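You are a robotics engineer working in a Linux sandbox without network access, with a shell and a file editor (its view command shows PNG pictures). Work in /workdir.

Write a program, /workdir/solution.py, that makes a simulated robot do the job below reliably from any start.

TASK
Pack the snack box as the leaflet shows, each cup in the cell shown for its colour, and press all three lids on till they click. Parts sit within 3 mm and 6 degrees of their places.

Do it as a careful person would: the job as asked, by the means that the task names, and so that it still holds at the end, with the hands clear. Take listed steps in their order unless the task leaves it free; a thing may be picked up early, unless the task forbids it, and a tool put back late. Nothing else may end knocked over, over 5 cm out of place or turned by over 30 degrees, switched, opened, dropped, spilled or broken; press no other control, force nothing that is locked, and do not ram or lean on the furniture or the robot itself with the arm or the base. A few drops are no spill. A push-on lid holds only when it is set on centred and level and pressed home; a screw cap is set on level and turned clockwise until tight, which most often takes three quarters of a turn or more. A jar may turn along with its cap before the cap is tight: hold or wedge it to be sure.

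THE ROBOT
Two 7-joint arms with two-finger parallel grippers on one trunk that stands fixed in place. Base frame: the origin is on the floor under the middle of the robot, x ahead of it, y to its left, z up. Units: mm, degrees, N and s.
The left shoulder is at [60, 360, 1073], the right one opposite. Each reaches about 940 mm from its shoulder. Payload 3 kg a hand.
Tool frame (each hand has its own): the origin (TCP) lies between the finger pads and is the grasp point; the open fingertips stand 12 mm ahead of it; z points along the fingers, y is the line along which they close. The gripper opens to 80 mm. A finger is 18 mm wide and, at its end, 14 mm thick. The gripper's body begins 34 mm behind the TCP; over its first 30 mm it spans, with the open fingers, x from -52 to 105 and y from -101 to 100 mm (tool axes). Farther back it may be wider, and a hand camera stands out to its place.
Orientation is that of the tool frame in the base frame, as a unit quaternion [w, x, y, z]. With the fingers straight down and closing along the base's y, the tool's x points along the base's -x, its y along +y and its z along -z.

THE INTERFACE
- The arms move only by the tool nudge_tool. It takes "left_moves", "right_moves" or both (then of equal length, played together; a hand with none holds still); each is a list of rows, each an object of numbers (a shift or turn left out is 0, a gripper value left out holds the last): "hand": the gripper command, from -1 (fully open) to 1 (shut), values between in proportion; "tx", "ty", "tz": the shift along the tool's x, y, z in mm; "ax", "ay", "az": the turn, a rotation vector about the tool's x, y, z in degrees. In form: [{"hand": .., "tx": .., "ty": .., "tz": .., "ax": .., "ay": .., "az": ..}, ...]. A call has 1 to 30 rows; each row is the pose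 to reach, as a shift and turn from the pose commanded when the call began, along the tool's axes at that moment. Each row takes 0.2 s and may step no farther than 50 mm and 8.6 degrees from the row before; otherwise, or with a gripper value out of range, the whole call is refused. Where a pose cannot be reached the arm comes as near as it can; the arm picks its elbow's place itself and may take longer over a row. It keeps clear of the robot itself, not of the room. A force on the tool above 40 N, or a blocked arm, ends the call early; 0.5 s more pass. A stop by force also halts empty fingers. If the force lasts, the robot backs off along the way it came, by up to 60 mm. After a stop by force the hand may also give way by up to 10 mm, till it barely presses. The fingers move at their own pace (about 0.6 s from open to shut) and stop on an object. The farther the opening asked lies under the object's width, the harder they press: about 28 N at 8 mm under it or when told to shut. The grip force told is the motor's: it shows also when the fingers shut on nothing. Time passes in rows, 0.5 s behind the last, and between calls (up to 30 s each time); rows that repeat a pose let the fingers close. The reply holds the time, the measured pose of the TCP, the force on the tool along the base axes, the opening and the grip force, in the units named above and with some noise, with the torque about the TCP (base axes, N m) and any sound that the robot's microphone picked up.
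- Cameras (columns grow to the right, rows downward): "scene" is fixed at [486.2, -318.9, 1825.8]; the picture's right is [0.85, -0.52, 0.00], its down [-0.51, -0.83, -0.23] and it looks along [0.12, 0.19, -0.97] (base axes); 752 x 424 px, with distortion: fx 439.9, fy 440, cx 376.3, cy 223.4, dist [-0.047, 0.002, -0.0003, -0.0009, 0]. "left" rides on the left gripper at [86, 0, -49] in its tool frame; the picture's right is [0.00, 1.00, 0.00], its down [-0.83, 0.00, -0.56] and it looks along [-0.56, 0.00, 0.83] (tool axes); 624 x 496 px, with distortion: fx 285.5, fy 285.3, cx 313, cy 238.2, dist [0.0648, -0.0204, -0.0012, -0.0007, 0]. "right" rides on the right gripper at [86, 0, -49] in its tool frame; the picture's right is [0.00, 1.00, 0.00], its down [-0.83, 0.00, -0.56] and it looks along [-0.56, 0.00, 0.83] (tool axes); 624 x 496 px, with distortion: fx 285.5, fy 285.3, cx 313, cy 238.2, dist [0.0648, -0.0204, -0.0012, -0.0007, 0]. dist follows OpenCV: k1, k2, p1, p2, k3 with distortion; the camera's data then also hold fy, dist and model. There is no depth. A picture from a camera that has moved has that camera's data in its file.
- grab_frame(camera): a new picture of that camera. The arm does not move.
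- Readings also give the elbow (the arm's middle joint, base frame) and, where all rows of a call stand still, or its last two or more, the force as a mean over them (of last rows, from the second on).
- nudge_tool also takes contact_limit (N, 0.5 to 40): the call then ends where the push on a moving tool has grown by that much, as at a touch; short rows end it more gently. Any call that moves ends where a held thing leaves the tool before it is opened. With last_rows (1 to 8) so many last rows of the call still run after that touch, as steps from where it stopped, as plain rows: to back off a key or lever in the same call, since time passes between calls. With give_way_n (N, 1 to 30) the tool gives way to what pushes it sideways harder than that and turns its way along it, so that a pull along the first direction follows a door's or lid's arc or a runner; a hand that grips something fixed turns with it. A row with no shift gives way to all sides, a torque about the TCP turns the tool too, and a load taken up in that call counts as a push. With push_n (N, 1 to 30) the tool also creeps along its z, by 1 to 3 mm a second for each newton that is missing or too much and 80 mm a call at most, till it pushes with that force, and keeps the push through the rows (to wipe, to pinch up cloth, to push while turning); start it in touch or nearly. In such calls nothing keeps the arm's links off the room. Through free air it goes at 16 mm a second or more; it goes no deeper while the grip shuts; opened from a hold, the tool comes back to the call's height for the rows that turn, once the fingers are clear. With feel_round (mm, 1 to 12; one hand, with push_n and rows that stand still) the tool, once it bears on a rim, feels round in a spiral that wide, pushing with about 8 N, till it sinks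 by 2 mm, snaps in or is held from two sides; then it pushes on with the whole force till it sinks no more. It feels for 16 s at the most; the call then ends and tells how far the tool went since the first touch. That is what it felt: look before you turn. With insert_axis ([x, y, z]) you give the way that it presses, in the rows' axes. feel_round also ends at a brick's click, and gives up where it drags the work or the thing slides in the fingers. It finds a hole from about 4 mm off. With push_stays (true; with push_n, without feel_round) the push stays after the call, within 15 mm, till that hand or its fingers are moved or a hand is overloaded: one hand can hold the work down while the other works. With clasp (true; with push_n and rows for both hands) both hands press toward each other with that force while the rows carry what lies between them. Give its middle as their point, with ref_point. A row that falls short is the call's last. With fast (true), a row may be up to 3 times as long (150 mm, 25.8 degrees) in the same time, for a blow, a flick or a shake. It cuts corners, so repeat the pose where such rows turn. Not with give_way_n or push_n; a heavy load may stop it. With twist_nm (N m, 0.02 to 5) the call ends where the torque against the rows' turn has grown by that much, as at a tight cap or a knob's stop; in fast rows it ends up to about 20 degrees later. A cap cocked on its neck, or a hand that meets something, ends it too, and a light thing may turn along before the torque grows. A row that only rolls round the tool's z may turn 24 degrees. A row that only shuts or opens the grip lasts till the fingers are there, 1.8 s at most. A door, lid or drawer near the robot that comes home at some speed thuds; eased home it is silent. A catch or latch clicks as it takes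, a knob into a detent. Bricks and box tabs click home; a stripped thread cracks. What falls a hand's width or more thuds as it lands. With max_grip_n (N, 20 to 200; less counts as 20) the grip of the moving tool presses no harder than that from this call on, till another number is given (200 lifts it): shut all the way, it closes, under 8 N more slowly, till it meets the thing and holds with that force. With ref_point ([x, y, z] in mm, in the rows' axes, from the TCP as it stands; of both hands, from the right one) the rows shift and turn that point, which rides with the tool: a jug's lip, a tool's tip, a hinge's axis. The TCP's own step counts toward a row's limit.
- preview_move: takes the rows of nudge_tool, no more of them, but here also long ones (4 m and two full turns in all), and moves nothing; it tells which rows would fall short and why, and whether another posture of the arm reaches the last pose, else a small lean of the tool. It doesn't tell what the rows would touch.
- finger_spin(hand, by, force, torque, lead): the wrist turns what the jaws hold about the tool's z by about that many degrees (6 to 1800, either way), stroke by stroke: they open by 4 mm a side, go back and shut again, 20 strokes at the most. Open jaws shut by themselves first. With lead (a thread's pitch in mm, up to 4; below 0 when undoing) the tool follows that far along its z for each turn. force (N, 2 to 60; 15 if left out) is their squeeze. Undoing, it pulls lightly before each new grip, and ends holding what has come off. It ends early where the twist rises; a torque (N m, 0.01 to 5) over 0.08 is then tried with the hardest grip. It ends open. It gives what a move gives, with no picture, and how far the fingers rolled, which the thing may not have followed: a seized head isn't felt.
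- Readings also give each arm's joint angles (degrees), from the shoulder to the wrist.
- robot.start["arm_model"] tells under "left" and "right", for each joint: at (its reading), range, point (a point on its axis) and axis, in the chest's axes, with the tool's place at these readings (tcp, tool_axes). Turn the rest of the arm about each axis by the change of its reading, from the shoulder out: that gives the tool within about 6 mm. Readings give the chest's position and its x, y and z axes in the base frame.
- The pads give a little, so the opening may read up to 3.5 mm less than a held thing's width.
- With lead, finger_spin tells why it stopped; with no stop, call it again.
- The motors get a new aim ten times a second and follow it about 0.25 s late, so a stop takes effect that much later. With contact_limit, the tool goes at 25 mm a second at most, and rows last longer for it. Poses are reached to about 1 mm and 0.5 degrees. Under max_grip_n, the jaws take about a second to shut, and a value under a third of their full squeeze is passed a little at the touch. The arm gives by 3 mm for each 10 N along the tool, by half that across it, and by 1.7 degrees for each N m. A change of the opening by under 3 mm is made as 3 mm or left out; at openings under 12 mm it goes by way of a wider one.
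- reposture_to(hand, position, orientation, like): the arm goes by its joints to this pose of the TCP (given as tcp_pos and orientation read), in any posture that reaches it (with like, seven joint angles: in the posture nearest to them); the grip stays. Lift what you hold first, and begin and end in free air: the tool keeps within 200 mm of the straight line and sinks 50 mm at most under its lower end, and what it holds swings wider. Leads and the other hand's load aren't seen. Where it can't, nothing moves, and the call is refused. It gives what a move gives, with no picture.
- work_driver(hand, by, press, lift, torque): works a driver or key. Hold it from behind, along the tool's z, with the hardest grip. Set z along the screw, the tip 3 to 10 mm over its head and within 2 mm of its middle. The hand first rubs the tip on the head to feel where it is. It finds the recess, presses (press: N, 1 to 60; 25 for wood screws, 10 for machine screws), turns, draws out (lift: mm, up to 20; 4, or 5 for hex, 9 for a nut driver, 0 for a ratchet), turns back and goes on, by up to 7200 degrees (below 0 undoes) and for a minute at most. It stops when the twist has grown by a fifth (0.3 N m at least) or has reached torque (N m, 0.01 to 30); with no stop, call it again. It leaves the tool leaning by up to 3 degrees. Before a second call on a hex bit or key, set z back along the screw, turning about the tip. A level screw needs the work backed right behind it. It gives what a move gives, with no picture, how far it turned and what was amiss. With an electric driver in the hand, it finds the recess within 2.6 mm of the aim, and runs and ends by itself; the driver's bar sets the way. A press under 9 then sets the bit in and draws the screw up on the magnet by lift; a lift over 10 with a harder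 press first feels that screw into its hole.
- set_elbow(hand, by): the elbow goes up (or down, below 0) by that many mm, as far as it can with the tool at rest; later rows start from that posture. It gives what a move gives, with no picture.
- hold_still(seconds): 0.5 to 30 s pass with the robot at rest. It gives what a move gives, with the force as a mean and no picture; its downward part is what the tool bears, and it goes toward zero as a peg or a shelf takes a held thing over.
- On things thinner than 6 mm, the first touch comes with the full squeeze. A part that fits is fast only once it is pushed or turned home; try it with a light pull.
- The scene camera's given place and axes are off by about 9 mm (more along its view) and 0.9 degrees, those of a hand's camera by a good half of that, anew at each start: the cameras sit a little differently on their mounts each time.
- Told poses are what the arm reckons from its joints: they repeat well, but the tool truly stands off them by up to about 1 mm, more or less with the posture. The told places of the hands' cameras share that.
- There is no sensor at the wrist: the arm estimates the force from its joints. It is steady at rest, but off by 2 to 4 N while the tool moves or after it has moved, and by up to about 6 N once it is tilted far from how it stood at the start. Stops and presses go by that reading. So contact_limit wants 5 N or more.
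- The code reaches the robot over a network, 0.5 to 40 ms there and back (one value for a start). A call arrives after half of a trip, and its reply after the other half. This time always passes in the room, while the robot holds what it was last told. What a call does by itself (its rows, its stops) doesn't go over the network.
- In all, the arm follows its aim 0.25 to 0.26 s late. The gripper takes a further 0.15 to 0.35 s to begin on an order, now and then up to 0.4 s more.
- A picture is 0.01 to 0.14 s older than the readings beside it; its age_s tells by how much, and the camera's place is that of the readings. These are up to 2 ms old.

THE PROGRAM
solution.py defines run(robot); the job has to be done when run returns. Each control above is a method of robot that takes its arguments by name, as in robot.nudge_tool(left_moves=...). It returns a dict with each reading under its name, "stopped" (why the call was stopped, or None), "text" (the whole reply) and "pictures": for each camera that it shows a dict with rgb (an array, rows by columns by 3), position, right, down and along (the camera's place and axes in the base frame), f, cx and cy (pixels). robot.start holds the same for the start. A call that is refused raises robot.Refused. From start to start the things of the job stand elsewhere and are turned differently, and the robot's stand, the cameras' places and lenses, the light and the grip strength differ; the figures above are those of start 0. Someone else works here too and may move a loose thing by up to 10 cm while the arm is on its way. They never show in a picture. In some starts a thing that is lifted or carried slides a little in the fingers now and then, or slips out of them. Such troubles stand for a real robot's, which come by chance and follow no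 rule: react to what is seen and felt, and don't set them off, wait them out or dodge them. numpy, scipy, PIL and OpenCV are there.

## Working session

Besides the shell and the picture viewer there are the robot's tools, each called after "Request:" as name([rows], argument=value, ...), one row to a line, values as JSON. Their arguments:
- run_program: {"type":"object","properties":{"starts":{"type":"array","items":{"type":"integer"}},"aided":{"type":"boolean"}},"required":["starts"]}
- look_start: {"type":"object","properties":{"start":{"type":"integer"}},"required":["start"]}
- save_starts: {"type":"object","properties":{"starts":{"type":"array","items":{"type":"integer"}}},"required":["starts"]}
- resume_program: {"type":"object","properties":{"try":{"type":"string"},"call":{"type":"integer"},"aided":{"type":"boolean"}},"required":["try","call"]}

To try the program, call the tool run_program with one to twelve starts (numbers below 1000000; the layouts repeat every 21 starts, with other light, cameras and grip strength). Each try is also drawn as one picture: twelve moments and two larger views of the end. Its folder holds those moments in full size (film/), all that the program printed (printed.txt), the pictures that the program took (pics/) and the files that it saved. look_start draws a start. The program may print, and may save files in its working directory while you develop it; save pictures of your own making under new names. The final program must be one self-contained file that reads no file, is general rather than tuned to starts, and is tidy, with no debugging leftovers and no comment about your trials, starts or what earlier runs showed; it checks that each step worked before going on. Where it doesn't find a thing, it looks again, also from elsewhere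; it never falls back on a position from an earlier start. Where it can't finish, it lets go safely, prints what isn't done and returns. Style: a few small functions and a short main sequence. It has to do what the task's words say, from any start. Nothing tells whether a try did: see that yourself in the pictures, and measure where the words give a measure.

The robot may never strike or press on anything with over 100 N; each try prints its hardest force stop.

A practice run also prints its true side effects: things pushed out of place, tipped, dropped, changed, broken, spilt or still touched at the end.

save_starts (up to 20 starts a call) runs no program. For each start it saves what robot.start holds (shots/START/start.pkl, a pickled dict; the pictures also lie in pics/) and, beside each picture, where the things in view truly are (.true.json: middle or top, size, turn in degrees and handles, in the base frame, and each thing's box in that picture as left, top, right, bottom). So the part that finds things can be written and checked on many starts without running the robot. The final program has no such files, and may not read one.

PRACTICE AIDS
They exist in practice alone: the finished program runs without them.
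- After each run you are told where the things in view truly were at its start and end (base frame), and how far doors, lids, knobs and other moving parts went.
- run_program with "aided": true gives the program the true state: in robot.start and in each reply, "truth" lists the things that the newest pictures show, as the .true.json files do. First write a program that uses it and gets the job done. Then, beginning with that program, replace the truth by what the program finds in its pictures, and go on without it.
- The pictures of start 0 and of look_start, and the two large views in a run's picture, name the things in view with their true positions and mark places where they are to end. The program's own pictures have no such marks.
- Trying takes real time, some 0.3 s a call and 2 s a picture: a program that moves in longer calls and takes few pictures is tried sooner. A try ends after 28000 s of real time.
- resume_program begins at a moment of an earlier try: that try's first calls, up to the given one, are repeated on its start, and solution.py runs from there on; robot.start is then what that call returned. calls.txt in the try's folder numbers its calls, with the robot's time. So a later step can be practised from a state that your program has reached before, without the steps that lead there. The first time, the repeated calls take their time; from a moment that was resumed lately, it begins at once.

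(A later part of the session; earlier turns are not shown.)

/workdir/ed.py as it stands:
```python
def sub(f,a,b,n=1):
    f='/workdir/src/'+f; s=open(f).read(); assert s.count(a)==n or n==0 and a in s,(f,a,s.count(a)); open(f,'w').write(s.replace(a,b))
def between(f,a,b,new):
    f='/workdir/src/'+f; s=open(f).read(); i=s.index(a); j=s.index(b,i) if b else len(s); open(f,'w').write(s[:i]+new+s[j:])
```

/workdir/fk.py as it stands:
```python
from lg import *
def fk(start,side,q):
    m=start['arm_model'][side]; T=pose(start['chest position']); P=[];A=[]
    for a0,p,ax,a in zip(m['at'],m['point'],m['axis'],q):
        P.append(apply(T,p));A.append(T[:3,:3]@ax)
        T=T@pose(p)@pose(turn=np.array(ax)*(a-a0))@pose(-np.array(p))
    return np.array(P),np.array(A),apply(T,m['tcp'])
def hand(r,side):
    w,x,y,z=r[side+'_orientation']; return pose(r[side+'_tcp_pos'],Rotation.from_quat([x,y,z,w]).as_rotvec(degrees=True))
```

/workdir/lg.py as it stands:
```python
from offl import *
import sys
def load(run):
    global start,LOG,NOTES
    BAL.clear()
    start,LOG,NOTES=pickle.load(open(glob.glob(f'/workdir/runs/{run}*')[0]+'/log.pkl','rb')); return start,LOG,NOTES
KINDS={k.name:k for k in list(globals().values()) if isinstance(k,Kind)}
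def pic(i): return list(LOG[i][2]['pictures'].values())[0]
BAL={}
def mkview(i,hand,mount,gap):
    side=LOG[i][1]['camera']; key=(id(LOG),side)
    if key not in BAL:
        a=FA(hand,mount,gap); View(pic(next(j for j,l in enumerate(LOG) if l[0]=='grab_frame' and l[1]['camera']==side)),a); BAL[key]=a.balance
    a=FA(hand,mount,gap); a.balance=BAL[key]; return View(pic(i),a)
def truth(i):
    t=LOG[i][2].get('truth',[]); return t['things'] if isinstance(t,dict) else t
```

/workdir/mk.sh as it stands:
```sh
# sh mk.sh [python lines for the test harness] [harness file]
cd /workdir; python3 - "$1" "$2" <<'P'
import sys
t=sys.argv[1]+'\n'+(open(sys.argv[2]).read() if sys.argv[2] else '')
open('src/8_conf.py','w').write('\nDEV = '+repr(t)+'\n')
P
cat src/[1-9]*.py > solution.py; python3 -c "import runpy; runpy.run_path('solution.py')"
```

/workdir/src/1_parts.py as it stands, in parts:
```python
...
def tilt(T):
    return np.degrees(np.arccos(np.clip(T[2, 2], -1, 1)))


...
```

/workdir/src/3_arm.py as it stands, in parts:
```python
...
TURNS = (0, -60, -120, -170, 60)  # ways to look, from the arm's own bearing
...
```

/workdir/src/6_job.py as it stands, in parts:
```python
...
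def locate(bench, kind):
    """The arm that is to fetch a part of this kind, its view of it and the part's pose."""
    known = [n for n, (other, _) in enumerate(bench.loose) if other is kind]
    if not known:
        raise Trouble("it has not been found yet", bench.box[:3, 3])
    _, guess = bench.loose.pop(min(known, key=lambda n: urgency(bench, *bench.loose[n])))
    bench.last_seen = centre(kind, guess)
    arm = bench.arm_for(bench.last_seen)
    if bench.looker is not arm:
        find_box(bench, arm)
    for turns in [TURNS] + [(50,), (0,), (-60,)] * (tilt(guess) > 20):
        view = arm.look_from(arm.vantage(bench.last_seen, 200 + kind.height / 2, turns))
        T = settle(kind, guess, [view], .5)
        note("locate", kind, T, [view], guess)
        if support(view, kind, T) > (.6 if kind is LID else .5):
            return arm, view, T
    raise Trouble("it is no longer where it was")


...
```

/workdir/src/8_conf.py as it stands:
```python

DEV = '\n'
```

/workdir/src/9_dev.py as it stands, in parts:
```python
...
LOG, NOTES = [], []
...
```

```bash
cd /workdir && cat > tmp/e.py <<'E'
from ed import *
sub('6_job.py','''    for turns in [TURNS] + [(50,), (0,), (-60,)] * (tilt(guess) > 20):''','''    for turns in (TURNS, [50], [0], [-60]) if tilt(guess) > 20 else [TURNS]:''')
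E
python3 tmp/e.py; sh mk.sh
```

```text
(no output)
```

Request:
run_program(starts=[44,45], aided=true)

```text
start 44: the program ran to its end; ended at 820 s after 490 calls; force stops 0; side effects: none; picture: runs/023_start44/film.png
truly, at the start (base frame, mm): snack box middle [662.0, 85.0, 767.0], turned -101.0 degrees; cooling block middle [562.0, 459.0, 758.0], turned -59.0 degrees; cooling block middle [568.0, 353.0, 758.0], turned -90.0 degrees; cooling block middle [569.0, 265.0, 758.0], turned -90.0 degrees; short divider middle [560.0, -145.0, 772.0], turned 0.0 degrees; short divider middle [560.0, -185.0, 772.0], turned 0.0 degrees; long divider middle [600.0, -105.0, 762.0], turned 0.0 degrees; pepper cup middle [606.0, -330.0, 770.0], turned -90.0 degrees; cucumber cup middle [705.0, -149.0, 770.0], turned -2.0 degrees; cheese cup middle [606.0, -247.0, 770.0], turned -90.0 degrees; olive cup middle [467.0, -257.0, 766.0], turned -121.0 degrees; hummus pot middle [674.0, -223.0, 770.0], turned 91.0 degrees; hummus pot middle [690.0, -330.0, 770.0], turned -90.0 degrees; dip lid middle [889.0, -263.0, 746.0], turned 10.0 degrees; dip lid middle [826.0, -350.0, 751.0], turned 99.0 degrees; snack box lid middle [750.0, 355.0, 778.0], turned 84.0 degrees
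truly, at the end (base frame, mm): snack box middle [633.0, 54.0, 767.0], turned -102.0 degrees; cooling block middle [618.0, -11.0, 754.0], turned -103.0 degrees; cooling block middle [633.0, 56.0, 754.0], turned -102.0 degrees; cooling block middle [647.0, 119.0, 754.0], turned -102.0 degrees; short divider middle [626.0, 22.0, 768.0], turned -12.0 degrees; short divider middle [640.0, 86.0, 768.0], turned -12.0 degrees; long divider middle [633.0, 55.0, 778.0], turned 78.0 degrees; pepper cup middle [614.0, 127.0, 786.0], turned -107.0 degrees; cucumber cup middle [651.0, -17.0, 786.0], turned -30.0 degrees; cheese cup middle [586.0, -3.0, 786.0], turned -117.0 degrees; olive cup middle [680.0, 112.0, 786.0], turned -3.0 degrees; hummus pot middle [665.0, 47.0, 786.0], turned 64.0 degrees; hummus pot middle [600.0, 62.0, 786.0], turned -107.0 degrees; dip lid middle [665.0, 47.0, 805.0], turned -129.0 degrees; dip lid middle [600.0, 62.0, 806.0], turned -47.0 degrees; snack box lid middle [633.0, 54.0, 815.0], turned 78.0 degrees

start 45: the program ran to its end; ended at 715 s after 425 calls; force stops 0; side effects: none; picture: runs/023_start45/film.png
truly, at the start (base frame, mm): snack box middle [604.0, 59.0, 767.0], turned -179.0 degrees; cooling block middle [453.0, 443.0, 758.0], turned -90.0 degrees; cooling block middle [453.0, 355.0, 758.0], turned -90.0 degrees; cooling block middle [391.0, 221.0, 757.0], turned -13.0 degrees; short divider middle [440.0, -168.0, 772.0], turned 4.0 degrees; short divider middle [443.0, -207.0, 772.0], turned 4.0 degrees; long divider middle [477.0, -125.0, 762.0], turned 4.0 degrees; pepper cup middle [498.0, -349.0, 770.0], turned -86.0 degrees; cucumber cup middle [409.0, -272.0, 770.0], turned -86.0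 degrees; cheese cup middle [493.0, -266.0, 770.0], turned -86.0 degrees; olive cup middle [414.0, -355.0, 770.0], turned -86.0 degrees; hummus pot middle [564.0, -192.0, 770.0], turned -98.0 degrees; hummus pot middle [572.0, -294.0, 770.0], turned -130.0 degrees; dip lid middle [709.0, -256.0, 752.0], turned 169.0 degrees; dip lid middle [669.0, -338.0, 754.0], turned -86.0 degrees; snack box lid middle [625.0, 355.0, 778.0], turned -90.0 degrees
truly, at the end (base frame, mm): snack box middle [604.0, 58.0, 767.0], turned -178.0 degrees; cooling block middle [538.0, 57.0, 754.0], turned -178.0 degrees; cooling block middle [605.0, 58.0, 754.0], turned -178.0 degrees; cooling block middle [670.0, 60.0, 754.0], turned 2.0 degrees; short divider middle [572.0, 57.0, 768.0], turned 92.0 degrees; short divider middle [637.0, 60.0, 768.0], turned 92.0 degrees; long divider middle [604.0, 58.0, 778.0], turned 2.0 degrees; pepper cup middle [670.0, 93.0, 786.0], turned -99.0 degrees; cucumber cup middle [539.0, 23.0, 786.0], turned -119.0 degrees; cheese cup middle [537.0, 90.0, 786.0], turned -119.0 degrees; olive cup middle [671.0, 27.0, 786.0], turned -89.0 degrees; hummus pot middle [604.0, 24.0, 786.0], turned -121.0 degrees; hummus pot middle [603.0, 91.0, 786.0], turned -143.0 degrees; dip lid middle [604.0, 24.0, 805.0], turned -164.0 degrees; dip lid middle [603.0, 91.0, 806.0], turned -90.0 degrees; snack box lid middle [605.0, 58.0, 815.0], turned 2.0 degrees
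```

```bash
cd /workdir && ls shots | head -50 | paste -sd' '; ls shots/0 shots/0/pics 2>/dev/null; ls runs/023_start44 runs/023_start44/film; ls tmp | grep -i leaf; ls pics | head
```

```text
0 1 10 11 12 13 14 15 16 17 18 19 2 3 4 5 6 7 8 9
shots/0:
pics
start.pkl

shots/0/pics:
000_left.json
000_left.png
000_left.true.json
000_right.json
000_right.png
000_right.true.json
000_scene.json
000_scene.png
000_scene.true.json
runs/023_start44:
calls.txt
film
film.png
log.pkl
pics
printed.txt
solution.py

runs/023_start44/film:
00_0s.png
01_40s.png
02_66s.png
03_104s.png
04_147s.png
05_214s.png
06_268s.png
07_371s.png
08_456s.png
09_625s.png
10_735s.png
11_820s.png
```

View /workdir/runs/023_start44/film.png

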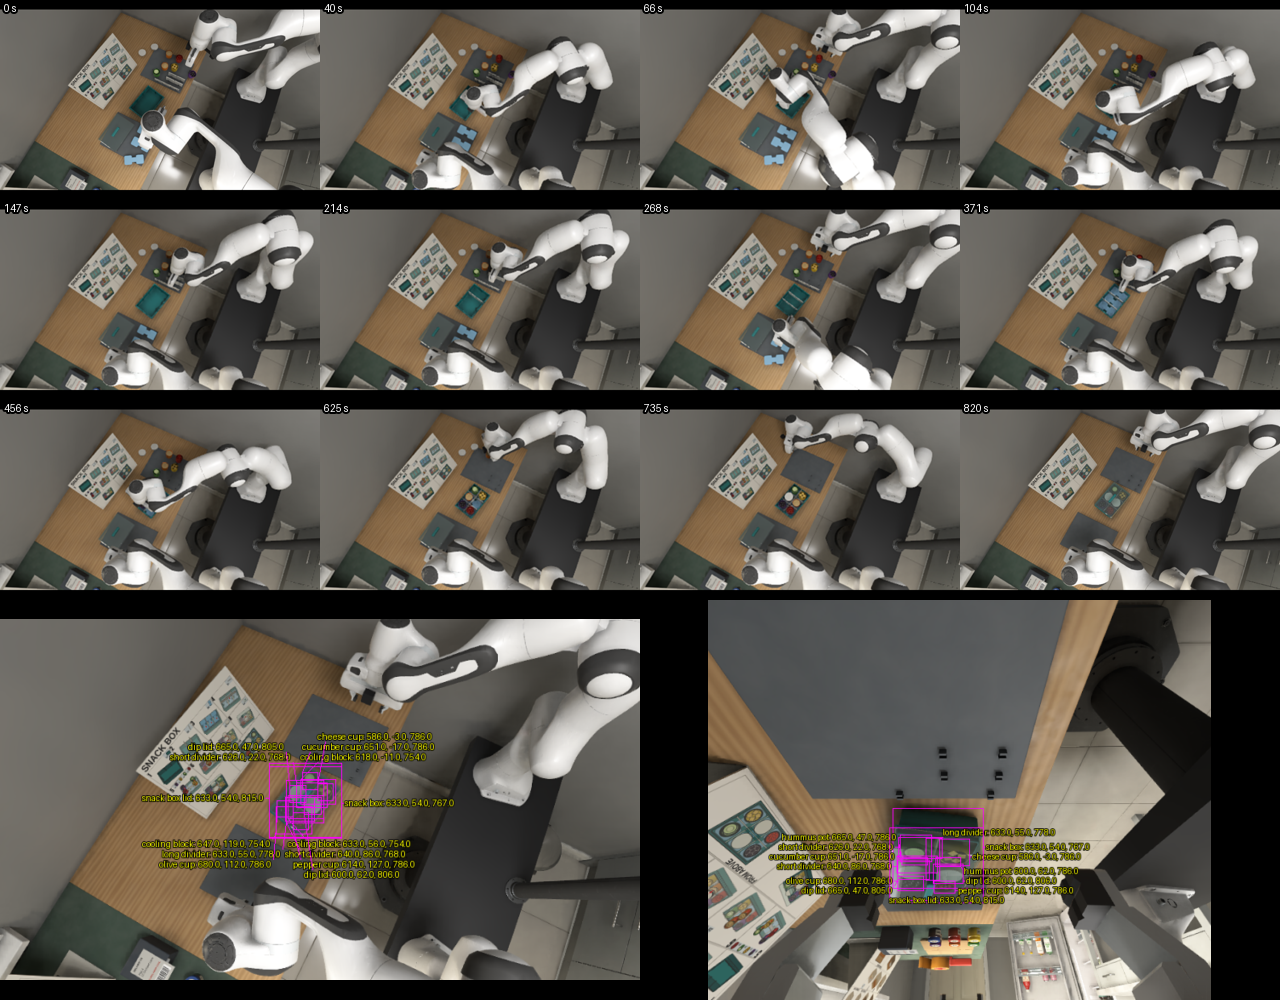

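```bash
cd /workdir && cat > tmp/x.py <<'E'
import json,numpy as np,cv2,pickle,glob
from fk import *
out=[]
runs=[sorted(glob.glob(f'runs/*_start{s}'))[-1] for s in (0,1,2,3,4,5,6,7,8,9,10,11,12,13,14,15,16,17,18,19,44,45)]
for r in runs:
    try: start,LOG,NOTES=pickle.load(open(r+'/log.pkl','rb'))
    except Exception as e: print(r,e); continue
    lf=None
    for n,kw,rep in LOG:
        t=rep.get('truth',[]); t=t['things'] if isinstance(t,dict) else t
        for th in t:
            if 'leaflet' in th['name']: lf=th
        if lf: break
    if not lf: print(r,'no leaflet'); continue
    if not out: print(lf)
    c=np.array(lf['centre'],float); yaw=np.radians(lf['yaw'])
    ux=np.array([np.cos(yaw),np.sin(yaw),0]); back=np.array([-np.sin(yaw),np.cos(yaw),0])
    up=back*np.cos(np.radians(58))+np.array([0,0,1])*np.sin(np.radians(58))
    u,v=np.meshgrid(np.arange(-230,230,1.5),np.arange(165,-165,-1.5)); P=c+u[...,None]*ux+v[...,None]*up
    p=start['pictures']['scene']; d=P-p['position']; z=d@p['along']
    px=np.dstack([d@p['right']/z*p['f']+p['cx'],d@p['down']/z*p['f']+p['cy']]).astype(np.float32)
    out.append(cv2.remap(p['rgb'],px,None,cv2.INTER_CUBIC))
while len(out)%5: out.append(out[0]*0)
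cv2.imwrite('tmp/a.jpg',np.vstack([np.hstack(out[i:i+5]) for i in range(0,len(out),5)])[...,::-1])
E
python3 tmp/x.py
```

```text
Traceback (most recent call last):
  File "/workdir/tmp/x.py", line 4, in <module>
    runs=[sorted(glob.glob(f'runs/*_start{s}'))[-1] for s in (0,1,2,3,4,5,6,7,8,9,10,11,12,13,14,15,16,17,18,19,44,45)]
          ~~~~~~~~~~~~~~~~~~~~~~~~~~~~~~~~~~~~~^^^^
IndexError: list index out of range
```

View /workdir/tmp/a.jpg

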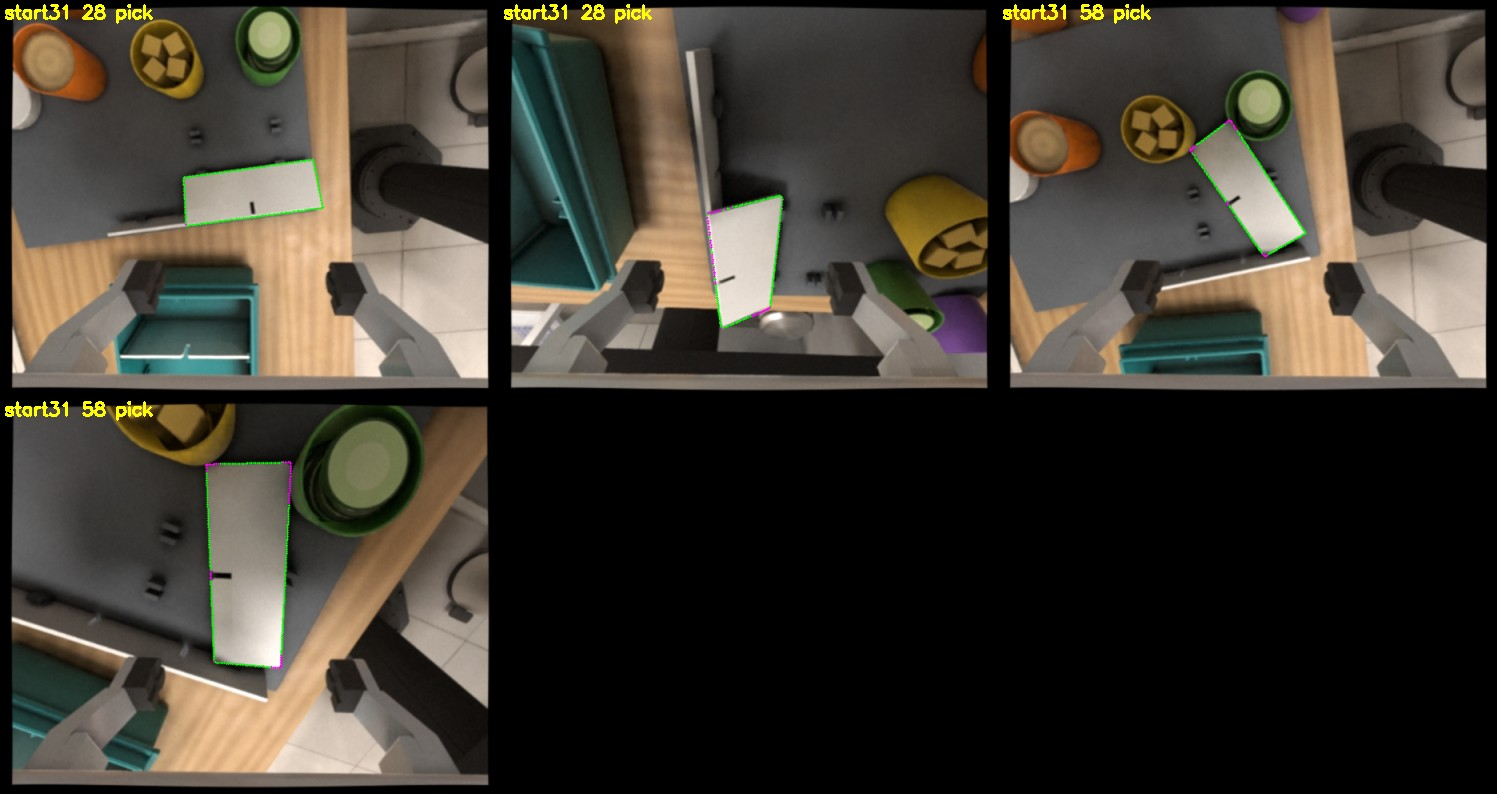

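```bash
cd /workdir && cat > tmp/x.py <<'E'
import json,numpy as np,cv2,pickle,glob
out=[]
for s in range(20):
    start=pickle.load(open(f'shots/{s}/start.pkl','rb'))
    t=json.load(open(f'shots/{s}/pics/000_scene.true.json')); t=t['things'] if isinstance(t,dict) else t
    lf=[th for th in t if 'leaflet' in th['name']]
    if not lf: print(s,'none'); continue
    lf=lf[0]
    if not out: print(lf)
    c=np.array(lf['centre'],float); yaw=np.radians(lf['yaw'])
    ux=np.array([np.cos(yaw),np.sin(yaw),0]); back=np.array([-np.sin(yaw),np.cos(yaw),0])
    up=back*np.cos(np.radians(52))+np.array([0,0,1])*np.sin(np.radians(52))
    u,v=np.meshgrid(np.arange(-240,240,1.3),np.arange(175,-175,-1.3)); P=c+u[...,None]*ux+v[...,None]*up
    p=start['pictures']['scene']; d=P-p['position']; z=d@p['along']
    px=np.dstack([d@p['right']/z*p['f']+p['cx'],d@p['down']/z*p['f']+p['cy']]).astype(np.float32)
    out.append(cv2.remap(p['rgb'],px,None,cv2.INTER_CUBIC))
while len(out)%5: out.append(out[0]*0)
cv2.imwrite('tmp/a.jpg',np.vstack([np.hstack(out[i:i+5]) for i in range(0,len(out),5)])[...,::-1])
E
python3 tmp/x.py
```

```text
0 none
1 none
2 none
3 none
4 none
5 none
6 none
7 none
8 none
9 none
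10 none
11 none
12 none
13 none
14 none
15 none
16 none
17 none
18 none
19 noneTraceback (most recent call last):
  File "/workdir/tmp/x.py", line 18, in <module>
    cv2.imwrite('tmp/a.jpg',np.vstack([np.hstack(out[i:i+5]) for i in range(0,len(out),5)])[...,::-1])
                            ~~~~~~~~~^^^^^^^^^^^^^^^^^^^^^^^^^^^^^^^^^^^^^^^^^^^^^^^^^^^^^^
    return _nx.concatenate(arrs, 0, dtype=dtype, casting=casting)
           ~~~~~~~~~~~~~~~^^^^^^^^^^^^^^^^^^^^^^^^^^^^^^^^^^^^^^^
ValueError: need at least one array to concatenate
```

View /workdir/tmp/a.jpg

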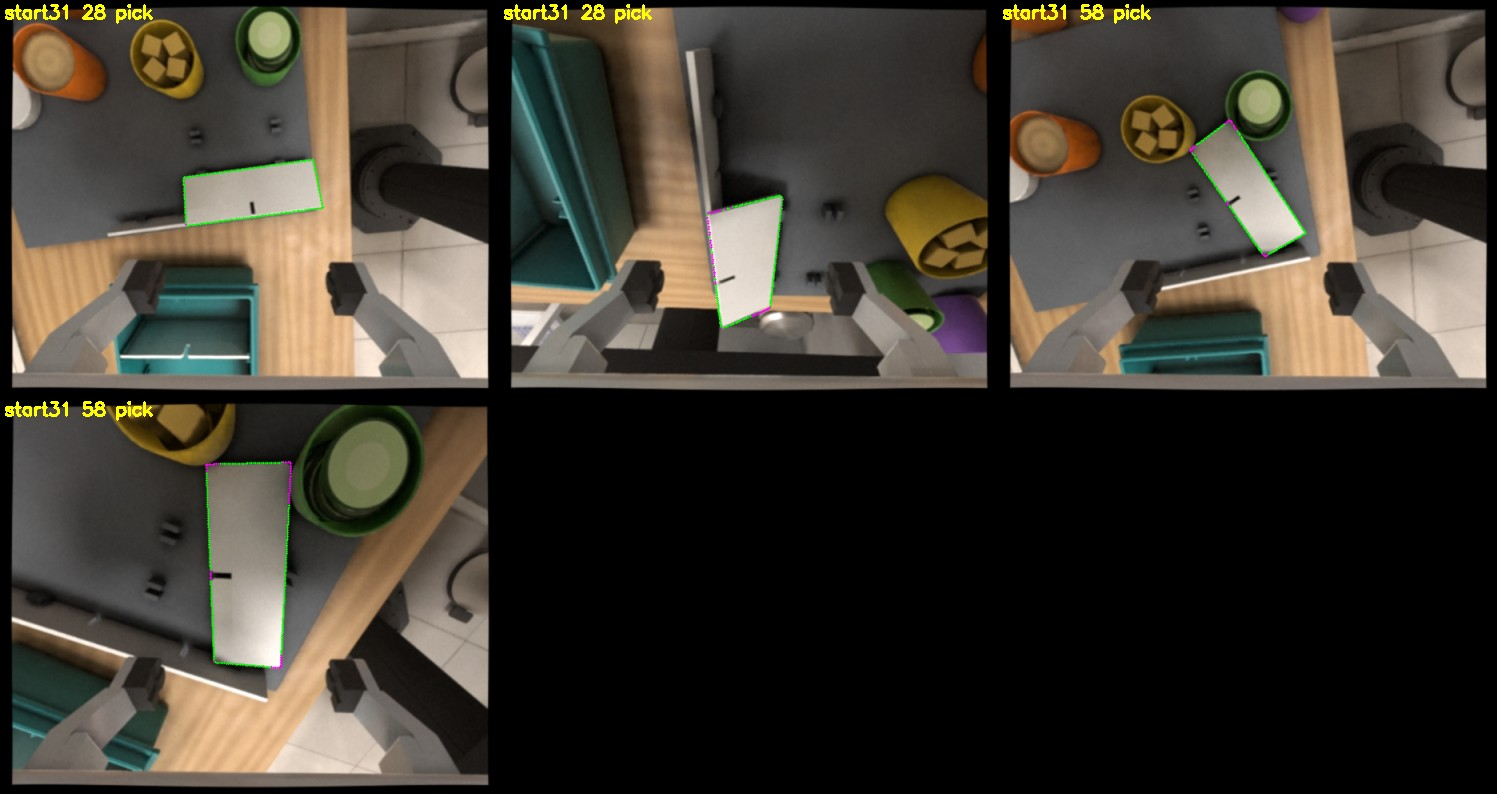

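```bash
cd /workdir && cat > tmp/x.py <<'E'
import json,numpy as np,cv2,pickle,glob
out=[]
for s in range(20):
    start=pickle.load(open(f'shots/{s}/start.pkl','rb'))
    t=json.load(open(f'shots/{s}/pics/000_scene.true.json')); t=t['things'] if isinstance(t,dict) else t
    ld=[th for th in t if 'long divider' in th['name']]
    c=np.array(ld[0]['centre'] if ld else [600,-150,0],float)+[375,210,0]; c[2]=873
    ux=np.array([0,-1,0]); up=np.array([1,0,0])*np.cos(np.radians(52))+np.array([0,0,1])*np.sin(np.radians(52))
    u,v=np.meshgrid(np.arange(-280,280,1.5),np.arange(220,-220,-1.5)); P=c+u[...,None]*ux+v[...,None]*up
    p=start['pictures']['scene']; d=P-p['position']; z=d@p['along']
    px=np.dstack([d@p['right']/z*p['f']+p['cx'],d@p['down']/z*p['f']+p['cy']]).astype(np.float32)
    out.append(cv2.remap(p['rgb'],px,None,cv2.INTER_CUBIC))
cv2.imwrite('tmp/leaf.jpg',np.vstack([np.hstack(out[i:i+5]) for i in range(0,len(out),5)])[...,::-1])
E
python3 tmp/x.py && ls -la tmp/leaf.jpg
```

```text
-rw-r--r-- 1 agent agent 648704 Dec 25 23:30 tmp/leaf.jpg
```

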